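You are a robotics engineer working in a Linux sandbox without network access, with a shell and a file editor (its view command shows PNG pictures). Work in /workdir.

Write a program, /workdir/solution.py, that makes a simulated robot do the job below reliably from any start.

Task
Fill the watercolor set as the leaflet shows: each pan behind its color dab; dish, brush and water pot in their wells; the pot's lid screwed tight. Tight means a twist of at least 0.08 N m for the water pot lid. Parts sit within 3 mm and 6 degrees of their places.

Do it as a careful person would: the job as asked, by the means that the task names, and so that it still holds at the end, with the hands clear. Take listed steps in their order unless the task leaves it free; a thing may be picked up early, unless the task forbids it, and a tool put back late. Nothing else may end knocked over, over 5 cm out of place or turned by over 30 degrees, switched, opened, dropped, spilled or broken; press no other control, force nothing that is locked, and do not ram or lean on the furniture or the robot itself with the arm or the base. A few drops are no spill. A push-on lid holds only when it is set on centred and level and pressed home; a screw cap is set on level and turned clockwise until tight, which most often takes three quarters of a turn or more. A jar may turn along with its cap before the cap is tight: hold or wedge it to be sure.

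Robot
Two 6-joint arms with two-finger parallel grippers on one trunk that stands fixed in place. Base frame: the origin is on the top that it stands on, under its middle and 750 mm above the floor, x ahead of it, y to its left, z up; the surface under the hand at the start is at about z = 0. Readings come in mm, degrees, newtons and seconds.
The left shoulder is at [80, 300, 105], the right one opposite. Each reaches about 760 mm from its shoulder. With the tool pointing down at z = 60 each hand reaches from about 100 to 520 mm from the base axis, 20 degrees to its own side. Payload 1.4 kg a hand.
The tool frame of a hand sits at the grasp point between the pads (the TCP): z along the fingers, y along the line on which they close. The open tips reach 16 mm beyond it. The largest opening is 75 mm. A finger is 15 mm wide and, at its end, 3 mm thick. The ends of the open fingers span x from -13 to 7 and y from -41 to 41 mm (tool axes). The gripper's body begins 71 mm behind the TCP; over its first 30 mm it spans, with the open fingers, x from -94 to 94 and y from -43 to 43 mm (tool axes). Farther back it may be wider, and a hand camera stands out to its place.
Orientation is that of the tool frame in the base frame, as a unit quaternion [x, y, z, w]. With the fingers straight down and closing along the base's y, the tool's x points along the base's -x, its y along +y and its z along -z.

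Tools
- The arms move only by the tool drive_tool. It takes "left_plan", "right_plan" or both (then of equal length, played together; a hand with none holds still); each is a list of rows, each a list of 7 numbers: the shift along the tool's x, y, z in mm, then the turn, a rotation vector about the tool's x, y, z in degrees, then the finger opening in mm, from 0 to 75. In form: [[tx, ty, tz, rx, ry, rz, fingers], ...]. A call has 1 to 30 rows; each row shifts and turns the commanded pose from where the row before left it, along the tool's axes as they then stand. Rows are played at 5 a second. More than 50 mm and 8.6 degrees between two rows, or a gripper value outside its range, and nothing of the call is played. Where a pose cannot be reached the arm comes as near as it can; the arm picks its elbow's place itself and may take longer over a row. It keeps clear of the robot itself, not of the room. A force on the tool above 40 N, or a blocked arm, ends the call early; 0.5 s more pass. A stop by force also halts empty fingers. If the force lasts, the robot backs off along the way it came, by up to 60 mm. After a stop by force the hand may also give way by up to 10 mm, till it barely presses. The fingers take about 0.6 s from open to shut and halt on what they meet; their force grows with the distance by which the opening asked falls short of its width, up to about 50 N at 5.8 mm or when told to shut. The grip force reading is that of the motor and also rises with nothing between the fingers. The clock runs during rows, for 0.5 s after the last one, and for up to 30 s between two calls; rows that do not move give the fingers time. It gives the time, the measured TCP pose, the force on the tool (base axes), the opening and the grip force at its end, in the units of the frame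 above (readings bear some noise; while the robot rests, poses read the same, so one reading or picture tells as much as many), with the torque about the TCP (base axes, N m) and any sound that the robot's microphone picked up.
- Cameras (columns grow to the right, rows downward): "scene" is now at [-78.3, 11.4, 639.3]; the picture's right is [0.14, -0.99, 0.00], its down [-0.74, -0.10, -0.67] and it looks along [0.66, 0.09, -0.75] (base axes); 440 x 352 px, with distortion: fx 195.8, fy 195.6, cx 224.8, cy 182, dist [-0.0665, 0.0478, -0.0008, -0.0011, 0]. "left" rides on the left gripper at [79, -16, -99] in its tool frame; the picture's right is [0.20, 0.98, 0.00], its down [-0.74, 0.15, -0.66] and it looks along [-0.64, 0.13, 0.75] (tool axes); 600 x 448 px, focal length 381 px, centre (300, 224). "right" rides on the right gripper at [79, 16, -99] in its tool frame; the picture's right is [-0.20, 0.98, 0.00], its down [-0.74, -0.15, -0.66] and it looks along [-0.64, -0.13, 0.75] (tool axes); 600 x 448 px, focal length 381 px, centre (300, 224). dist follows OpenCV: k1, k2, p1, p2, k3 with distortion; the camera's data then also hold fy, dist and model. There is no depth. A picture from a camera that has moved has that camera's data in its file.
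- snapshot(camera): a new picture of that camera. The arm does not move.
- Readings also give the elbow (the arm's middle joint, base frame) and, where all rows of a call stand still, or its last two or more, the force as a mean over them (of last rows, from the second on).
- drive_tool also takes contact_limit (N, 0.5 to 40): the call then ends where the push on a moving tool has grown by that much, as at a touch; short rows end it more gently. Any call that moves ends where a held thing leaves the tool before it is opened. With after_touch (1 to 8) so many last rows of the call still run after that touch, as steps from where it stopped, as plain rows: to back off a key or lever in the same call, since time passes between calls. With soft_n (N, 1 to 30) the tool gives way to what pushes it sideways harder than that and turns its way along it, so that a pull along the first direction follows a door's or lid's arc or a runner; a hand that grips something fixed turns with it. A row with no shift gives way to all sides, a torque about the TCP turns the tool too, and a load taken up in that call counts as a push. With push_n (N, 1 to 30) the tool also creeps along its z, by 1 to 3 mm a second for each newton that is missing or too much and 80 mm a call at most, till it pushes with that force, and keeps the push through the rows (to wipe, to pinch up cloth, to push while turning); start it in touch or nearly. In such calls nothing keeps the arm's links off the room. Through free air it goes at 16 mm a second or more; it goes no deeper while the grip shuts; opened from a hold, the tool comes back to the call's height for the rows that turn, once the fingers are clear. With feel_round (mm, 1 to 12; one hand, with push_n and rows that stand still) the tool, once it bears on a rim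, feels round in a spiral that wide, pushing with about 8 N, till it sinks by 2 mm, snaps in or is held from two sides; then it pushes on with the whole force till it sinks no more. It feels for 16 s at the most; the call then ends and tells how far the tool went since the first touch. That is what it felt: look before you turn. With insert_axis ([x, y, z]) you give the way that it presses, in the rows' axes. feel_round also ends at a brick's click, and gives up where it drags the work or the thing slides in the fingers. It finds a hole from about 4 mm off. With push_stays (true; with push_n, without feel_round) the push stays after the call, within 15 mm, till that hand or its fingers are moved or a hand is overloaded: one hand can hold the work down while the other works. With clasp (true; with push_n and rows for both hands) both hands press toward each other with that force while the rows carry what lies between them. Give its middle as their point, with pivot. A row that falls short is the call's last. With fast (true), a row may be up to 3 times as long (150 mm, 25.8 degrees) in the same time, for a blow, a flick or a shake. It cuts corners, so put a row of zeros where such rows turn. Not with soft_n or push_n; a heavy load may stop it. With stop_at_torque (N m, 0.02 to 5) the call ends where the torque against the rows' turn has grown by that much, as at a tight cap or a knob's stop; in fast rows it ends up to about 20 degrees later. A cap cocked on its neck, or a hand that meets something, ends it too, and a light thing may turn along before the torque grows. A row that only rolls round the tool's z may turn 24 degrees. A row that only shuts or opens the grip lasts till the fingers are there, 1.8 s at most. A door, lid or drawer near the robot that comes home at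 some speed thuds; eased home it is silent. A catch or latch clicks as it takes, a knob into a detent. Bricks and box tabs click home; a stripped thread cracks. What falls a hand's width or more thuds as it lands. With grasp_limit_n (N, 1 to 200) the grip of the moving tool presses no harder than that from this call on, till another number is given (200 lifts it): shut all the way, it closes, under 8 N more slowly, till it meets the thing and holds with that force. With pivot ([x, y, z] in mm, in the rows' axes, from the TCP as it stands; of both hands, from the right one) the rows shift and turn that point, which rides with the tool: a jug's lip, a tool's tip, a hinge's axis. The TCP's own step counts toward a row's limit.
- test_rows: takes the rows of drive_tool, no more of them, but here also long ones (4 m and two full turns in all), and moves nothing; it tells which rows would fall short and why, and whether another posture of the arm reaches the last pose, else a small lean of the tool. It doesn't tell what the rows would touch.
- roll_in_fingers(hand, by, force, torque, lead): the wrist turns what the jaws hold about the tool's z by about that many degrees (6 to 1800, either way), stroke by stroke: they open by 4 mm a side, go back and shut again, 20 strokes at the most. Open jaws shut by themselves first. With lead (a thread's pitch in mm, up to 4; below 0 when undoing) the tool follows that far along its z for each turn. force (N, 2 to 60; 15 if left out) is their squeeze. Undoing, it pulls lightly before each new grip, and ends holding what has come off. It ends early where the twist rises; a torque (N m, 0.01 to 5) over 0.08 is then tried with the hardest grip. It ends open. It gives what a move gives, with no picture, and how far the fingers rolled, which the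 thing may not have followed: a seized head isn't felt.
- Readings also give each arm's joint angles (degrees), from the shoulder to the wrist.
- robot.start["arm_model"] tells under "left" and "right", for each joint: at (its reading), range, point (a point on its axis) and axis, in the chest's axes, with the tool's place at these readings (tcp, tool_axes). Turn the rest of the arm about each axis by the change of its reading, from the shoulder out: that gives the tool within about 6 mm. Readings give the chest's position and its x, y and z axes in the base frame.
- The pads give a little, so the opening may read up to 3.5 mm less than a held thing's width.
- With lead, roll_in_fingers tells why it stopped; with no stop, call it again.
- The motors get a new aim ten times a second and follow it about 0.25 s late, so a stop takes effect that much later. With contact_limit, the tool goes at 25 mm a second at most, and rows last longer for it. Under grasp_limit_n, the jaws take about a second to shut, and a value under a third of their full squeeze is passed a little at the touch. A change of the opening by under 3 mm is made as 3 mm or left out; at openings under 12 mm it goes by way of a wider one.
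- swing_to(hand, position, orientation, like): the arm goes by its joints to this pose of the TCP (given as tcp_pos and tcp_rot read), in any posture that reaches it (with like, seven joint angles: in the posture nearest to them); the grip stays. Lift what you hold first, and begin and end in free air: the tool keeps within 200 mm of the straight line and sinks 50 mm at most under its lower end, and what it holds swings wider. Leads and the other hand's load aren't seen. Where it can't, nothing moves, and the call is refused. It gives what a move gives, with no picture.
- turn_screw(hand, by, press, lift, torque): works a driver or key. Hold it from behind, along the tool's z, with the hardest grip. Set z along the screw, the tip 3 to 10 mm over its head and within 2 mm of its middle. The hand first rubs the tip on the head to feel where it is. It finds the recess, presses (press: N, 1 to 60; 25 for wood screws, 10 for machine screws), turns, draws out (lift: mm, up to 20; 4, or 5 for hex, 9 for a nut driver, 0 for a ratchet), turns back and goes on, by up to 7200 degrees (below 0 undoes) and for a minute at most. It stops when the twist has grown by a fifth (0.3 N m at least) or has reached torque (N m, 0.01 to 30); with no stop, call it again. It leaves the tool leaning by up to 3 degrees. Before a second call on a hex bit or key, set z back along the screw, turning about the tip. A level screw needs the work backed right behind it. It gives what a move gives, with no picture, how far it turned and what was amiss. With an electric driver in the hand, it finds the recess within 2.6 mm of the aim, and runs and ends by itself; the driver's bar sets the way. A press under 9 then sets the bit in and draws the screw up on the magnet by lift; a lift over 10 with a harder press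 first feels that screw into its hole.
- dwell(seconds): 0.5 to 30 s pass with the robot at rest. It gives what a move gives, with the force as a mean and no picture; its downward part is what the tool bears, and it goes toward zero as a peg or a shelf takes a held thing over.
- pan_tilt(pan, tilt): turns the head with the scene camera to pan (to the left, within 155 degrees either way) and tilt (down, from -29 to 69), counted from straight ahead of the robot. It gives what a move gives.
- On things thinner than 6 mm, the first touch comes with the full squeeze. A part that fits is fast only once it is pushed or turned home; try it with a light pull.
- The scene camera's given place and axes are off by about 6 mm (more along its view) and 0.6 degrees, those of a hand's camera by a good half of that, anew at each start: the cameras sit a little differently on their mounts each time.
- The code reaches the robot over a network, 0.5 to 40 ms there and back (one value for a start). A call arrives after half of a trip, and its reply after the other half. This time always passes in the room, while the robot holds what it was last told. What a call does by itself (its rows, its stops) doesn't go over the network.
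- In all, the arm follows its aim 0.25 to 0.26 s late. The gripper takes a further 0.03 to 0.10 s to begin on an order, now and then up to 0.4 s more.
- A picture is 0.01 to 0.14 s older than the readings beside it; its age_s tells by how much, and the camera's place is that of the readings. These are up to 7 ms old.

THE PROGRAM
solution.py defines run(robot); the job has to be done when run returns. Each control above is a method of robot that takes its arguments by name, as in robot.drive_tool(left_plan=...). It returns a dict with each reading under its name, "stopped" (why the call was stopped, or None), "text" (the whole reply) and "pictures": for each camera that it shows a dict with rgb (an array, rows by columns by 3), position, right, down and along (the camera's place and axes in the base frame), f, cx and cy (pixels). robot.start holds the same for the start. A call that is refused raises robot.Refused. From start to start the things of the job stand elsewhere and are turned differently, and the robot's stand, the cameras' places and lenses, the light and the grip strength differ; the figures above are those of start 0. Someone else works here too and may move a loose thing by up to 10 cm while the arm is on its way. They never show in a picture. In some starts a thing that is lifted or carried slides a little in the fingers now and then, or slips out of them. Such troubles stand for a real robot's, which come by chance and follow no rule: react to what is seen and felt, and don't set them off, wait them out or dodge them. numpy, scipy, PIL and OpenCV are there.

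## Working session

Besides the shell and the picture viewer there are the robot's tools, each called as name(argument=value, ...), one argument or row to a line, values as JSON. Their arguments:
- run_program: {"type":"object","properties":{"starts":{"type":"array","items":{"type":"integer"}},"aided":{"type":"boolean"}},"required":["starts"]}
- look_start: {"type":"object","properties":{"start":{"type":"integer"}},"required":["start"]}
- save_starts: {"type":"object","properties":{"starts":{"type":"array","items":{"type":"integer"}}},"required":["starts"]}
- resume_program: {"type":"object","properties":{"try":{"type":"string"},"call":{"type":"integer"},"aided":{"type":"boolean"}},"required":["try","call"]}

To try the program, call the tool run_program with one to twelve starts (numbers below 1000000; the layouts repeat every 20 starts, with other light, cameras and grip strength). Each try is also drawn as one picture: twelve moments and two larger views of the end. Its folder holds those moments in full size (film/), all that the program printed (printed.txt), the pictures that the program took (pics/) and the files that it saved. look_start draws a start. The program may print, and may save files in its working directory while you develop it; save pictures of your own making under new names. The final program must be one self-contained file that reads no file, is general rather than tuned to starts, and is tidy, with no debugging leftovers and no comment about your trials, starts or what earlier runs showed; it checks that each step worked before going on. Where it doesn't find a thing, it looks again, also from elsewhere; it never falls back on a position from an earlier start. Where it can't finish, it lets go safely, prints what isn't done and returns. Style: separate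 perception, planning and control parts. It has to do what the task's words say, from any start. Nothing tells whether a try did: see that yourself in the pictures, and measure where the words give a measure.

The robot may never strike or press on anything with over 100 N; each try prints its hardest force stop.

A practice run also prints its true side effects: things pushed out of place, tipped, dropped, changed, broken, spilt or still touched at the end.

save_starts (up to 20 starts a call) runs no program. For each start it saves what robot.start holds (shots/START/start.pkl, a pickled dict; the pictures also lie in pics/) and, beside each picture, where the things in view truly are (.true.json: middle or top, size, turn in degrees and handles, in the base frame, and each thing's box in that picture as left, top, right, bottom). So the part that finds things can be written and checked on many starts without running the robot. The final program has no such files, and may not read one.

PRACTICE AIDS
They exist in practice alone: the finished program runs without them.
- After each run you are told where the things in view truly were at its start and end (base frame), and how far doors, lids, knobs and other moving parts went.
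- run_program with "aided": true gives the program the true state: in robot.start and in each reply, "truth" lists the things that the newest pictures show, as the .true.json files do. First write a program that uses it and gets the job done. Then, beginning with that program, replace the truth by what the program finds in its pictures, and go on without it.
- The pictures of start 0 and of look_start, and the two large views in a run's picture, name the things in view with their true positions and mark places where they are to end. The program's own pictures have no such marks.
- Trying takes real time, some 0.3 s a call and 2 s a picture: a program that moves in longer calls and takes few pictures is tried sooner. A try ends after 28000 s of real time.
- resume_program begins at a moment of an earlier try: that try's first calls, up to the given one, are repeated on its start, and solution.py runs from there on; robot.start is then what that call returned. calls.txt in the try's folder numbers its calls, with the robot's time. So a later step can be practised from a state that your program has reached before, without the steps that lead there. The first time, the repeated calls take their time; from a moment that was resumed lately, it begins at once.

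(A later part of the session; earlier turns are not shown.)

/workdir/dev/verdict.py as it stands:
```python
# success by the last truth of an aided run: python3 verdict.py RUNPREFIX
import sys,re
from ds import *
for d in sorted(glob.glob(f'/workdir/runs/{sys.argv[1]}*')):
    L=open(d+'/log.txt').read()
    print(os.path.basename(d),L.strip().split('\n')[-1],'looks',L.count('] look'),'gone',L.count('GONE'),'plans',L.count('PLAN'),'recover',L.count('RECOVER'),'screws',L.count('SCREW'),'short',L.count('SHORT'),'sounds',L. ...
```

run_program(
  starts=[142,154,141,143,145,146,148,149],
  aided=true,
)

```text
start 142: the program ran to its end; ended at 1016 s after 469 calls; force stops 0; side effects: none; picture: runs/030_start142/film.png
truly, at the start (base frame, mm): large watercolor pan middle [339.0, 500.0, 19.0], turned 24.0 degrees; large watercolor pan middle [254.0, 503.0, 19.0], turned 114.0 degrees; large watercolor pan middle [250.0, -20.0, 19.0], turned -89.0 degrees; square water pot middle [266.0, -254.0, 33.0], turned 92.0 degrees; large watercolor pan middle [170.0, 360.0, 19.0], turned -99.0 degrees; large watercolor pan middle [330.0, 425.0, 19.0], turned -110.0 degrees; short wash brush middle [359.0, 170.0, 23.0], turned -90.0 degrees; large watercolor pan middle [178.0, -20.0, 19.0], turned -140.0 degrees; large watercolor pan middle [170.0, 425.0, 19.0], turned -94.0 degrees; large watercolor pan middle [330.0, -20.0, 19.0], turned -110.0 degrees; large watercolor pan middle [250.0, 360.0, 19.0], turned -110.0 degrees; small mixing dish middle [97.0, -138.0, 14.0], turned 85.0 degrees; large watercolor pan middle [250.0, 425.0, 19.0], turned -102.0 degrees; large watercolor pan middle [330.0, 360.0, 19.0], turned -76.0 degrees; water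 pot lid middle [242.0, -110.0, 18.0], turned 173.0 degrees; napkin middle [512.0, 577.0, 18.0], its own corners [[548.0, 611.0, 1.0], [592.0, 528.0, 1.0], [517.0, 650.0, 1.0], [477.0, 670.0, 1.0]], 22% lying open
truly, at the end (base frame, mm): large watercolor pan middle [228.0, 194.0, 31.0], turned -90.0 degrees; large watercolor pan middle [281.0, 282.0, 31.0], turned 90.0 degrees; large watercolor pan middle [280.0, 223.0, 31.0], turned -90.0 degrees; square water pot middle [273.0, 72.0, 39.0], turned 91.0 degrees; large watercolor pan middle [281.0, 195.0, 31.0], turned 90.0 degrees; large watercolor pan middle [281.0, 166.0, 31.0], turned 90.0 degrees; short wash brush middle [183.0, 210.0, 29.0], turned -90.0 degrees; large watercolor pan middle [280.0, 137.0, 31.0], turned -90.0 degrees; large watercolor pan middle [229.0, 281.0, 31.0], turned -90.0 degrees; large watercolor pan middle [228.0, 166.0, 31.0], turned 90.0 degrees; large watercolor pan middle [229.0, 253.0, 31.0], turned -90.0 degrees; large watercolor pan middle [228.0, 224.0, 31.0], turned 90.0 degrees; small mixing dish middle [205.0, 75.0, 33.0], turned -99.0 degrees; large watercolor pan middle [228.0, 137.0, 31.0], turned 90.0 degrees; large watercolor pan middle [281.0, 252.0, 31.0], turned 90.0 degrees; water pot lid middle [273.0, 72.0, 57.0], turned -52.0 degrees
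dish: the left arm cannot reach there
dish: the left arm cannot reach there
dish: the left arm cannot reach there
The set is filled and the lid is tight.

start 154: the program ran to its end; ended at 960 s after 482 calls; force stops 0; side effects: none; picture: runs/030_start154/film.png
truly, at the start (base frame, mm): large watercolor pan middle [380.0, 490.0, 19.0], turned -68.0 degrees; large watercolor pan middle [300.0, -20.0, 19.0], turned -89.0 degrees; square water pot middle [123.0, -76.0, 18.0], turned -32.0 degrees; large watercolor pan middle [220.0, 360.0, 19.0], turned -99.0 degrees; large watercolor pan middle [380.0, 425.0, 19.0], turned -110.0 degrees; short wash brush middle [409.0, 170.0, 23.0], turned -90.0 degrees; large watercolor pan middle [225.0, -29.0, 19.0], turned 113.0 degrees; large watercolor pan middle [220.0, 490.0, 19.0], turned -83.0 degrees; large watercolor pan middle [380.0, -20.0, 19.0], turned -110.0 degrees; large watercolor pan middle [300.0, 360.0, 19.0], turned -110.0 degrees; small mixing dish middle [229.0, -243.0, 20.0], turned -177.0 degrees; large watercolor pan middle [380.0, 360.0, 19.0], turned -76.0 degrees; water pot lid middle [362.0, -188.0, 18.0], turned 175.0 degrees; watercolor board middle [305.0, 170.0, 12.0], turned -90.0 degrees; wooden pan holder middle [285.0, 170.0, 21.0], turned -90.0 degrees; watercolor set leaflet middle [561.0, 71.0, 133.0], turned -92.0 degrees
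truly, at the end (base frame, mm): large watercolor pan middle [279.0, 195.0, 31.0], turned 90.0 degrees; large watercolor pan middle [331.0, 282.0, 31.0], turned -90.0 degrees; large watercolor pan middle [331.0, 224.0, 31.0], turned -90.0 degrees; square water pot middle [323.0, 72.0, 39.0], turned 1.0 degrees; large watercolor pan middle [331.0, 195.0, 31.0], turned 90.0 degrees; large watercolor pan middle [331.0, 166.0, 31.0], turned 90.0 degrees; short wash brush middle [233.0, 211.0, 29.0], turned -90.0 degrees; large watercolor pan middle [331.0, 137.0, 31.0], turned 90.0 degrees; large watercolor pan middle [279.0, 282.0, 31.0], turned -90.0 degrees; large watercolor pan middle [279.0, 166.0, 31.0], turned 90.0 degrees; large watercolor pan middle [279.0, 253.0, 31.0], turned 90.0 degrees; large watercolor pan middle [279.0, 224.0, 31.0], turned 90.0 degrees; small mixing dish middle [255.0, 75.0, 33.0], turned -72.0 degrees; large watercolor pan middle [279.0, 137.0, 31.0], turned 90.0 degrees; large watercolor pan middle [331.0, 253.0, 31.0], turned 90.0 degrees; water pot lid middle [323.0, 72.0, 57.0], turned -3.0 degrees
water pot: the water pot is not as it was seen before
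The set is filled and the lid is tight.

start 141: the program ran to its end; ended at 901 s after 430 calls; force stops 0; side effects: none; picture: runs/030_start141/film.png
truly, at the start (base frame, mm): large watercolor pan middle [380.0, 440.0, 19.0], turned -68.0 degrees; large watercolor pan middle [297.0, -80.0, 19.0], turned -10.0 degrees; square water pot middle [133.0, -145.0, 18.0], turned 126.0 degrees; large watercolor pan middle [220.0, 310.0, 19.0], turned -99.0 degrees; large watercolor pan middle [397.0, 367.0, 19.0], turned 7.0 degrees; short wash brush middle [409.0, 120.0, 23.0], turned -90.0 degrees; large watercolor pan middle [220.0, -70.0, 19.0], turned -95.0 degrees; large watercolor pan middle [220.0, 375.0, 19.0], turned -94.0 degrees; large watercolor pan middle [380.0, -70.0, 19.0], turned -110.0 degrees; large watercolor pan middle [300.0, 310.0, 19.0], turned -110.0 degrees; small mixing dish middle [174.0, -232.0, 20.0], turned -69.0 degrees; large watercolor pan middle [300.0, 375.0, 19.0], turned -102.0 degrees; large watercolor pan middle [380.0, 310.0, 19.0], turned -76.0 degrees; water pot lid middle [338.0, -310.0, 18.0], turned -13.0 degrees; watercolor board middle [305.0, 120.0, 12.0], turned -90.0 degrees; wooden pan holder middle [285.0, 120.0, 21.0], turned -90.0 degrees
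truly, at the end (base frame, mm): large watercolor pan middle [279.0, 145.0, 31.0], turned 90.0 degrees; large watercolor pan middle [331.0, 232.0, 31.0], turned -91.0 degrees; large watercolor pan middle [331.0, 174.0, 31.0], turned -90.0 degrees; square water pot middle [323.0, 22.0, 39.0], turned -179.0 degrees; large watercolor pan middle [331.0, 145.0, 31.0], turned 90.0 degrees; large watercolor pan middle [331.0, 116.0, 31.0], turned -90.0 degrees; short wash brush middle [233.0, 161.0, 29.0], turned -90.0 degrees; large watercolor pan middle [331.0, 86.0, 31.0], turned -90.0 degrees; large watercolor pan middle [279.0, 232.0, 31.0], turned -90.0 degrees; large watercolor pan middle [279.0, 116.0, 31.0], turned 90.0 degrees; large watercolor pan middle [279.0, 203.0, 31.0], turned 90.0 degrees; large watercolor pan middle [279.0, 174.0, 31.0], turned 90.0 degrees; small mixing dish middle [254.0, 26.0, 33.0], turned -24.0 degrees; large watercolor pan middle [279.0, 87.0, 31.0], turned 90.0 degrees; large watercolor pan middle [331.0, 203.0, 31.0], turned 90.0 degrees; water pot lid middle [323.0, 22.0, 57.0], turned 63.0 degrees
The set is filled and the lid is tight.

start 143: the program ran to its end; ended at 754 s after 402 calls; force stops 0; side effects: none; picture: runs/030_start143/film.png
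truly, at the start (base frame, mm): large watercolor pan middle [379.0, 427.0, 19.0], turned -146.0 degrees; large watercolor pan middle [318.0, -74.0, 19.0], turned 86.0 degrees; square water pot middle [362.0, -140.0, 33.0], turned -82.0 degrees; large watercolor pan middle [220.0, 310.0, 19.0], turned -99.0 degrees; large watercolor pan middle [362.0, 373.0, 19.0], turned 11.0 degrees; short wash brush middle [409.0, 120.0, 23.0], turned -90.0 degrees; large watercolor pan middle [220.0, -70.0, 19.0], turned -95.0 degrees; large watercolor pan middle [220.0, 375.0, 19.0], turned -94.0 degrees; large watercolor pan middle [380.0, -70.0, 19.0], turned -110.0 degrees; large watercolor pan middle [300.0, 310.0, 19.0], turned -110.0 degrees; small mixing dish middle [166.0, -181.0, 18.0], turned 42.0 degrees; large watercolor pan middle [300.0, 375.0, 19.0], turned -102.0 degrees; large watercolor pan middle [370.0, 321.0, 19.0], turned -27.0 degrees; water pot lid middle [371.0, -274.0, 18.0], turned -111.0 degrees; watercolor board middle [305.0, 120.0, 12.0], turned -90.0 degrees; wooden pan holder middle [285.0, 120.0, 21.0], turned -90.0 degrees
truly, at the end (base frame, mm): large watercolor pan middle [279.0, 145.0, 31.0], turned 90.0 degrees; large watercolor pan middle [331.0, 232.0, 31.0], turned -90.0 degrees; large watercolor pan middle [331.0, 174.0, 31.0], turned 90.0 degrees; square water pot middle [323.0, 22.0, 39.0], turned 1.0 degrees; large watercolor pan middle [331.0, 145.0, 31.0], turned 90.0 degrees; large watercolor pan middle [331.0, 116.0, 31.0], turned -90.0 degrees; short wash brush middle [233.0, 161.0, 29.0], turned -90.0 degrees; large watercolor pan middle [331.0, 87.0, 31.0], turned -90.0 degrees; large watercolor pan middle [279.0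, 232.0, 31.0], turned -90.0 degrees; large watercolor pan middle [279.0, 116.0, 31.0], turned 90.0 degrees; large watercolor pan middle [279.0, 203.0, 31.0], turned 90.0 degrees; large watercolor pan middle [279.0, 174.0, 31.0], turned -90.0 degrees; small mixing dish middle [255.0, 26.0, 33.0], turned 42.0 degrees; large watercolor pan middle [279.0, 87.0, 31.0], turned 90.0 degrees; large watercolor pan middle [331.0, 203.0, 31.0], turned -90.0 degrees; water pot lid middle [323.0, 22.0, 57.0], turned -38.0 degrees
The set is filled and the lid is tight.

start 145: the program ran to its end; ended at 819 s after 424 calls; force stops 0; side effects: none; picture: runs/030_start145/film.png
truly, at the start (base frame, mm): large watercolor pan middle [380.0, 440.0, 19.0], turned -68.0 degrees; large watercolor pan middle [315.0, 426.0, 19.0], turned -39.0 degrees; large watercolor pan middle [300.0, -70.0, 19.0], turned -89.0 degrees; square water pot middle [314.0, -134.0, 33.0], turned 87.0 degrees; large watercolor pan middle [220.0, 310.0, 19.0], turned -99.0 degrees; large watercolor pan middle [380.0, 375.0, 19.0], turned -110.0 degrees; short wash brush middle [409.0, 120.0, 23.0], turned -90.0 degrees; large watercolor pan middle [220.0, -70.0, 19.0], turned -95.0 degrees; large watercolor pan middle [220.0, 375.0, 19.0], turned -94.0 degrees; large watercolor pan middle [380.0, -70.0, 19.0], turned -110.0 degrees; large watercolor pan middle [300.0, 310.0, 19.0], turned -110.0 degrees; small mixing dish middle [205.0, -216.0, 20.0], turned 36.0 degrees; large watercolor pan middle [300.0, 375.0, 19.0], turned -102.0 degrees; large watercolor pan middle [380.0, 310.0, 19.0], turned -76.0 degrees; water pot lid middle [322.0, -326.0, 15.0], turned -39.0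 degrees; watercolor board middle [305.0, 120.0, 12.0], turned -90.0 degrees
truly, at the end (base frame, mm): large watercolor pan middle [279.0, 145.0, 31.0], turned 90.0 degrees; large watercolor pan middle [332.0, 232.0, 31.0], turned -91.0 degrees; large watercolor pan middle [331.0, 174.0, 31.0], turned -90.0 degrees; square water pot middle [323.0, 22.0, 39.0], turned -179.0 degrees; large watercolor pan middle [331.0, 145.0, 31.0], turned 90.0 degrees; large watercolor pan middle [331.0, 116.0, 31.0], turned 90.0 degrees; short wash brush middle [233.0, 161.0, 29.0], turned -90.0 degrees; large watercolor pan middle [331.0, 86.0, 31.0], turned -90.0 degrees; large watercolor pan middle [280.0, 232.0, 31.0], turned -90.0 degrees; large watercolor pan middle [279.0, 115.0, 31.0], turned 90.0 degrees; large watercolor pan middle [279.0, 203.0, 31.0], turned 90.0 degrees; large watercolor pan middle [279.0, 174.0, 31.0], turned -90.0 degrees; small mixing dish middle [254.0, 26.0, 33.0], turned 96.0 degrees; large watercolor pan middle [279.0, 87.0, 31.0], turned 90.0 degrees; large watercolor pan middle [331.0, 203.0, 31.0], turned 90.0 degrees; water pot lid middle [323.0, 22.0, 57.0], turned 90.0 degrees
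The set is filled and the lid is tight.

start 146: the program ran to its end; ended at 856 s after 447 calls; force stops 0; side effects: none; picture: runs/030_start146/film.png
truly, at the start (base frame, mm): large watercolor pan middle [380.0, 440.0, 19.0], turned -68.0 degrees; large watercolor pan middle [300.0, -70.0, 19.0], turned -89.0 degrees; square water pot middle [372.0, -198.0, 33.0], turned 180.0 degrees; large watercolor pan middle [220.0, 310.0, 19.0], turned -99.0 degrees; large watercolor pan middle [375.0, 358.0, 19.0], turned -19.0 degrees; short wash brush middle [409.0, 120.0, 23.0], turned -90.0 degrees; large watercolor pan middle [220.0, -70.0, 19.0], turned -95.0 degrees; large watercolor pan middle [220.0, 375.0, 19.0], turned -94.0 degrees; large watercolor pan middle [393.0, -53.0, 19.0], turned 43.0 degrees; large watercolor pan middle [300.0, 310.0, 19.0], turned -110.0 degrees; small mixing dish middle [155.0, -224.0, 15.0], turned 19.0 degrees; large watercolor pan middle [300.0, 375.0, 19.0], turned -102.0 degrees; large watercolor pan middle [380.0, 310.0, 19.0], turned -76.0 degrees; water pot lid middle [377.0, -260.0, 18.0], turned 87.0 degrees; watercolor set leaflet middle [565.0, 134.0, 133.0], turned -89.0 degrees; watercolor board middle [305.0, 120.0, 12.0], turned -90.0 degrees
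truly, at the end (base frame, mm): large watercolor pan middle [279.0, 145.0, 31.0], turned 90.0 degrees; large watercolor pan middle [331.0, 232.0, 31.0], turned -90.0 degrees; large watercolor pan middle [331.0, 173.0, 31.0], turned -90.0 degrees; square water pot middle [323.0, 22.0, 39.0], turned 91.0 degrees; large watercolor pan middle [331.0, 145.0, 31.0], turned 89.0 degrees; large watercolor pan middle [331.0, 116.0, 31.0], turned -90.0 degrees; short wash brush middle [234.0, 161.0, 29.0], turned -90.0 degrees; large watercolor pan middle [331.0, 87.0, 31.0], turned -90.0 degrees; large watercolor pan middle [279.0, 232.0, 31.0], turned -91.0 degrees; large watercolor pan middle [279.0, 116.0, 31.0], turned 90.0 degrees; large watercolor pan middle [279.0, 203.0, 31.0], turned 90.0 degrees; large watercolor pan middle [279.0, 174.0, 31.0], turned -90.0 degrees; small mixing dish middle [255.0, 26.0, 33.0], turned 110.0 degrees; large watercolor pan middle [279.0, 87.0, 31.0], turned 90.0 degrees; large watercolor pan middle [331.0, 203.0, 31.0], turned 90.0 degrees; water pot lid middle [323.0, 22.0, 57.0], turned 161.0 degrees
dish: the right arm was stopped on its way
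dish: the dish is not as it was seen before
The set is filled and the lid is tight.

start 148: the program ran to its end; ended at 853 s after 427 calls; force stops 0; side effects: none; picture: runs/030_start148/film.png
truly, at the start (base frame, mm): large watercolor pan middle [394.0, 439.0, 19.0], turned 101.0 degrees; large watercolor pan middle [316.0, -70.0, 19.0], turned -20.0 degrees; square water pot middle [319.0, -301.0, 33.0], turned 34.0 degrees; large watercolor pan middle [220.0, 310.0, 19.0], turned -99.0 degrees; large watercolor pan middle [380.0, 375.0, 19.0], turned -110.0 degrees; short wash brush middle [409.0, 120.0, 23.0], turned -90.0 degrees; large watercolor pan middle [220.0, -70.0, 19.0], turned -95.0 degrees; large watercolor pan middle [220.0, 375.0, 19.0], turned -94.0 degrees; large watercolor pan middle [380.0, -70.0, 19.0], turned -110.0 degrees; large watercolor pan middle [300.0, 310.0, 19.0], turned -110.0 degrees; small mixing dish middle [167.0, -184.0, 19.0], turned -170.0 degrees; large watercolor pan middle [300.0, 375.0, 19.0], turned -102.0 degrees; large watercolor pan middle [380.0, 310.0, 19.0], turned -76.0 degrees; water pot lid middle [266.0, -140.0, 18.0], turned -129.0 degrees; watercolor board middle [305.0, 120.0, 12.0], turned -90.0 degrees; wooden pan holder middle [285.0, 120.0, 21.0], turned -90.0 degrees
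truly, at the end (base frame, mm): large watercolor pan middle [279.0, 145.0, 31.0], turned -90.0 degrees; large watercolor pan middle [332.0, 232.0, 31.0], turned -90.0 degrees; large watercolor pan middle [331.0, 174.0, 31.0], turned -90.0 degrees; square water pot middle [323.0, 22.0, 39.0], turned 1.0 degrees; large watercolor pan middle [331.0, 145.0, 31.0], turned 90.0 degrees; large watercolor pan middle [331.0, 116.0, 31.0], turned 90.0 degrees; short wash brush middle [233.0, 161.0, 29.0], turned -90.0 degrees; large watercolor pan middle [331.0, 87.0, 31.0], turned -90.0 degrees; large watercolor pan middle [279.0, 232.0, 31.0], turned -90.0 degrees; large watercolor pan middle [279.0, 116.0, 31.0], turned 90.0 degrees; large watercolor pan middle [279.0, 202.0, 31.0], turned 90.0 degrees; large watercolor pan middle [279.0, 174.0, 31.0], turned 89.0 degrees; small mixing dish middle [255.0, 26.0, 33.0], turned -155.0 degrees; large watercolor pan middle [279.0, 87.0, 31.0], turned 90.0 degrees; large watercolor pan middle [331.0, 203.0, 31.0], turned 90.0 degrees; water pot lid middle [323.0, 22.0, 57.0], turned 128.0 degrees
The set is filled and the lid is tight.

start 149: the program ran to its end; ended at 768 s after 407 calls; force stops 0; side effects: none; picture: runs/030_start149/film.png
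truly, at the start (base frame, mm): large watercolor pan middle [380.0, 440.0, 19.0], turned -68.0 degrees; large watercolor pan middle [300.0, -70.0, 19.0], turned -89.0 degrees; square water pot middle [319.0, -288.0, 33.0], turned -101.0 degrees; large watercolor pan middle [220.0, 310.0, 19.0], turned -99.0 degrees; large watercolor pan middle [380.0, 375.0, 19.0], turned -110.0 degrees; short wash brush middle [409.0, 120.0, 23.0], turned -90.0 degrees; large watercolor pan middle [220.0, -70.0, 19.0], turned -95.0 degrees; large watercolor pan middle [220.0, 375.0, 19.0], turned -94.0 degrees; large watercolor pan middle [380.0, -70.0, 19.0], turned -110.0 degrees; large watercolor pan middle [300.0, 310.0, 19.0], turned -110.0 degrees; small mixing dish middle [237.0, -288.0, 20.0], turned -59.0 degrees; large watercolor pan middle [300.0, 375.0, 19.0], turned -102.0 degrees; large watercolor pan middle [380.0, 310.0, 19.0], turned -76.0 degrees; water pot lid middle [225.0, -129.0, 18.0], turned 36.0 degrees; watercolor board middle [305.0, 120.0, 12.0], turned -90.0 degrees; wooden pan holder middle [285.0, 120.0, 21.0], turned -90.0 degrees
truly, at the end (base frame, mm): large watercolor pan middle [279.0, 145.0, 31.0], turned 90.0 degrees; large watercolor pan middle [331.0, 232.0, 31.0], turned 90.0 degrees; large watercolor pan middle [331.0, 174.0, 31.0], turned -90.0 degrees; square water pot middle [323.0, 22.0, 39.0], turned -179.0 degrees; large watercolor pan middle [331.0, 145.0, 31.0], turned -90.0 degrees; large watercolor pan middle [331.0, 116.0, 31.0], turned 90.0 degrees; short wash brush middle [233.0, 161.0, 30.0], turned -90.0 degrees; large watercolor pan middle [331.0, 87.0, 31.0], turned -90.0 degrees; large watercolor pan middle [279.0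, 232.0, 31.0], turned -90.0 degrees; large watercolor pan middle [279.0, 116.0, 31.0], turned 90.0 degrees; large watercolor pan middle [279.0, 203.0, 31.0], turned 90.0 degrees; large watercolor pan middle [279.0, 174.0, 31.0], turned -90.0 degrees; small mixing dish middle [255.0, 25.0, 33.0], turned 46.0 degrees; large watercolor pan middle [279.0, 87.0, 31.0], turned 90.0 degrees; large watercolor pan middle [331.0, 203.0, 31.0], turned 90.0 degrees; water pot lid middle [323.0, 22.0, 57.0], turned -176.0 degrees
The set is filled and the lid is tight.
```

```bash
cd /workdir/dev; python3 verdict.py 030; awk '/FILL dish/{f=1} /FILL brush/{f=0} f' ../runs/030_start142/log.txt | grep -E "PLAN|SHORT|RECOVER|STOP|GONE|held|release" | cut -c1-200; echo; awk '/FILL dish/{f=1} /FILL brush/{f=0} f' ../runs/030_start146/log.txt | head -24 | cut -c1-220
```

```text
030_start141 [430   901s] END real 1380 cpu 206 looks 106 gone 2 plans 18 recover 0 screws 1 short 0 sounds 0
030_start142 [469  1016s] END real 1537 cpu 263 looks 117 gone 8 plans 19 recover 3 screws 1 short 6 sounds 0
030_start143 [402   754s] END real 1171 cpu 155 looks 93 gone 1 plans 17 recover 0 screws 1 short 0 sounds 0
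030_start145 [424   819s] END real 1243 cpu 173 looks 99 gone 0 plans 17 recover 0 screws 1 short 0 sounds 0
030_start146 [447   856s] END real 1293 cpu 180 looks 109 gone 2 plans 20 recover 2 screws 1 short 0 sounds 0
030_start148 [427   853s] END real 1248 cpu 178 looks 100 gone 2 plans 16 recover 0 screws 1 short 0 sounds 0
030_start149 [407   768s] END real 1199 cpu 163 looks 93 gone 0 plans 16 recover 0 screws 1 short 0 sounds 0
030_start154 [482   960s] END real 1344 cpu 177 looks 105 gone 2 plans 20 recover 1 screws 1 short 0 sounds 0
[318   657s] PLAN dish: left w52.0 dish [-138.6 -308.5   13.4] y-11 t15 ERR[ 0.1 -0.5 -0.6] dy0.0 tt15 tilt 15->0 rest None cpu 0.0
[321   672s]    SHORT [", approached as far as the arm can: row 1 (row 1: the arm would meet the robot's body; short by 21.0 mm and 1.0 degrees)"]
[321   672s] RECOVER the left arm cannot reach there
[323   676s] PLAN dish: left w52.0 dish [-139.2 -308.2   13.5] y-11 t14 ERR[-0.5 -0.2 -0.5] dy0.0 tt15 tilt 14->0 rest None cpu 0.1
[326   694s]    SHORT [", approached as far as the arm can: row 1 (row 1: the arm would meet the robot's body; short by 14.0 mm and 0.0 degrees)"]
[326   694s] RECOVER the left arm cannot reach there
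[328   698s] PLAN dish: left w52.0 dish [-138.9 -308.    13.7] y-11 t15 ERR[-0.2 -0.  -0.3] dy0.0 tt15 tilt 15->0 rest None cpu 0.0
[332   716s]    SHORT [", approached as far as the arm can: row 1 (row 1: the arm would meet the robot's body; short by 19.0 mm and 1.0 degrees)"]
[332   716s] RECOVER the left arm cannot reach there
[334   721s] PLAN dish: right w52.0 dish [-139.2 -308.    13.7] y-11 t14 ERR[-0.5  0.  -0.3] dy0.0 tt15 tilt 5->10 rest None cpu 0.0
[341   748s]    SHORT ["h, approached as far as the arm can: row 1 (row 1: the arm would meet the robot's body; short by 3.0 mm and 0.0 degrees)"]
[342   749s]    SHORT ["h, approached as far as the arm can: row 1 (row 1: the arm would meet the robot's body; short by 4.0 mm and 0.0 degrees)"]
[343   750s]    SHORT ["h, approached as far as the arm can: row 1 (row 1: the arm would meet the robot's body; short by 4.0 mm and 0.0 degrees)"]
[347   758s]      held dish [-29.6 -91.1  53.3] y165 t1 ERR[ 0.1 -0.1  0.3] dy0.0 tt1 d [ 0.2  0.2 -0.5 -1.2  0.2 -0.4] sup 0.79 n 59
[352   767s]      held dish [-29.6 -94.2  32.7] y165 t0 ERR[ 0.1  0.8 -0.3] dy0.0 tt0 d [-0.1 -0.  -0.  -0.1 -0.4 -0. ] sup 0.72 n 44
[352   767s]    release [ 0.3 -0.2  0.1 -0.1  0.4  0.2]

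[313   584s] FILL dish
[313   584s] PLAN dish: right w52.0 dish [-130.  -344.    15.3] y4 t19 ERR[-0.3  0.   0.3] dy0.0 tt18 tilt 9->20 rest None cpu 0.0
[314   589s]    follow 19 err [ 0.9  1.1  0.1  0.2 -0.1 -0.1] F [0.  0.2 0.5] gap 30.4
[314   589s]    settle 0 calls err [ 0.9  1.1  0.1  0.2 -0.1 -0.1] F [0.  0.2 0.5]
[315   592s]    STOP drive_tool stopped in row 12 (right hand): the arm was blocked (arm near the robot's body); the commanded pose is now the measured one
[315   592s]    follow 11 err [17.7 -5.9 14.4 -1.3 -1.1  2.5] F [-0.3  0.8 -0.1] gap 74.9
[315   592s] RECOVER the right arm was stopped on its way
[315   592s] PLAN dish: right w52.0 dish [-130.  -344.    15.3] y4 t19 tilt 12->30 rest None cpu 0.1
[316   594s]    follow 4 err [-0.3 -0.5  1.1 -0.2 -0.1 -0.2] F [ 0.5 -1.   0.5] gap 74.9
[316   594s]    settle 0 calls err [-0.3 -0.5  1.1 -0.2 -0.1 -0.2] F [ 0.5 -1.   0.5]
[317   594s] look right pic88 at [-121.4 -349.6   69.1] sup 1.00 n 21 corr [0. 0. 0. 0. 0. 0.] cpu 4.6 parts 15
[317   594s]      GONE dish [-130.  -344.    15.3] y4 t19
[317   594s] RECOVER the dish is not as it was seen before
[318   601s]    follow 6 err [-0.7 -0.6  0.9  0.1  0.3 -0.1] F [0.6 0.1 0.5] gap 47.8
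[318   601s]    settle 0 calls err [-0.7 -0.6  0.9  0.1  0.3 -0.1] F [0.6 0.1 0.5]
[319   601s] look right pic89 at [-105.8 -280.9  100.9] sup 0.99 n 72 corr [-0.1 -0.4  0.  -0.  -0.1 -0. ] cpu 2.3 parts 15
[320   605s]    follow 5 err [-1.2  0.4  0.6 -0.2  0.  -0. ] F [-0.1 -1.6 -0.4] gap 29.9
[320   605s]    settle 0 calls err [-1.2  0.4  0.6 -0.2  0.  -0. ] F [-0.1 -1.6 -0.4]
[321   605s] look right pic90 at [-141.6 -239.5  100.8] sup 0.90 n 93 corr [-0.3  0.1  0.2  0.   0.   0.1] cpu 3.5 parts 16
[321   605s]      new dish [-164.2 -273.4    7.5] y0 t0 ERR[-0.5  0.6 -0.5] dy0.0 tt0 rinf
[322   610s]    follow 3 err [-0.7  0.4 -0.1 -0.1  0.1  0.1] F [0.1 0.6 1.2] gap 29.9
[322   610s]    settle 0 calls err [-0.7  0.4 -0.1 -0.1  0.1  0.1] F [0.1 0.6 1.2]
[323   610s] look right pic91 at [-140.9 -239.4  100.1] sup 0.90 n 93 corr [-0.3  0.1  0.2 -0.   0.   0. ] cpu 3.4 parts 16
[323   610s]      upd dish [-164.2 -273.5    7.5] y0 t0 ERR[-0.5  0.5 -0.5] dy0.0 tt0 r212
```

```bash
cd /workdir; ls; ls src dev; wc -l src/*.py; cat dev/cfg.py; cat solution.py | head -30
```

```text
dev
pics
runs
shots
solution.py
src
src_bak_023
start0
v
dev:
V.pkl
V2.pkl
__pycache__
ba.py
ba2.py
base.py
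brush_[0.4,0.45,-0.8].pkl
brush_[0.5,0.55,-0.65].pkl
cfg.py
cfg_drop.py
cols.pkl
dbg.py
devtrace.py
ds.py
ed.py
ef.py
f1.py
f2.py
face2_024_start118.pkl
face2_025_start60.pkl
face_7614.pkl
face_7621.pkl
fallback_023.py
g1.py
g2.py
ke.py
ke2.py
ke2f.py
ke3.py
ke4.py
kin.py
meas.py
meas2.py
meas3.py
meas4.py
meas5.py
mont.py
pb.py
pb2.py
pb3.py
sm.sh
sol.py
spoil.py
swell_a.pkl
swell_b.pkl
t1.py
t10.py
t11.py
t12.py
t13.py
t14.py
t15.py
t16.py
t17.py
t18.py
t19.py
t2.py
t20.py
t21.py
t22.py
t23.py
t24.py
t25.py
t26.py
t27.py
t28.py
t29.py
t3.py
t30.py
t31.py
t31b.py
t32.py
t4.py
t5.py
t6.py
t7.py
t8.py
t9.py
t_br.py
t_cal.py
t_cal2.py
t_cal3.py
t_det.py
t_fake.py
t_kin.py
tones.pkl
txt.py
verdict.py
views.pkl
wrapper.py

src:
build.py
p0_head.py
p1_edges.py
p2_kin.py
p3_marks.py
p4_shapes.py
p5_scene.py
p6_plan.py
p7_arm.py
p8_job.py
     4 src/build.py
   150 src/p0_head.py
   269 src/p1_edges.py
   158 src/p2_kin.py
    98 src/p3_marks.py
   380 src/p4_shapes.py
   210 src/p5_scene.py
   317 src/p6_plan.py
   183 src/p7_arm.py
   365 src/p8_job.py
  2134 total
import sol
def main(robot): sol.run(robot)
import sys
sys.path.insert(0, '/workdir/dev')
import devtrace
def run(robot):
    devtrace.run(robot)
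```

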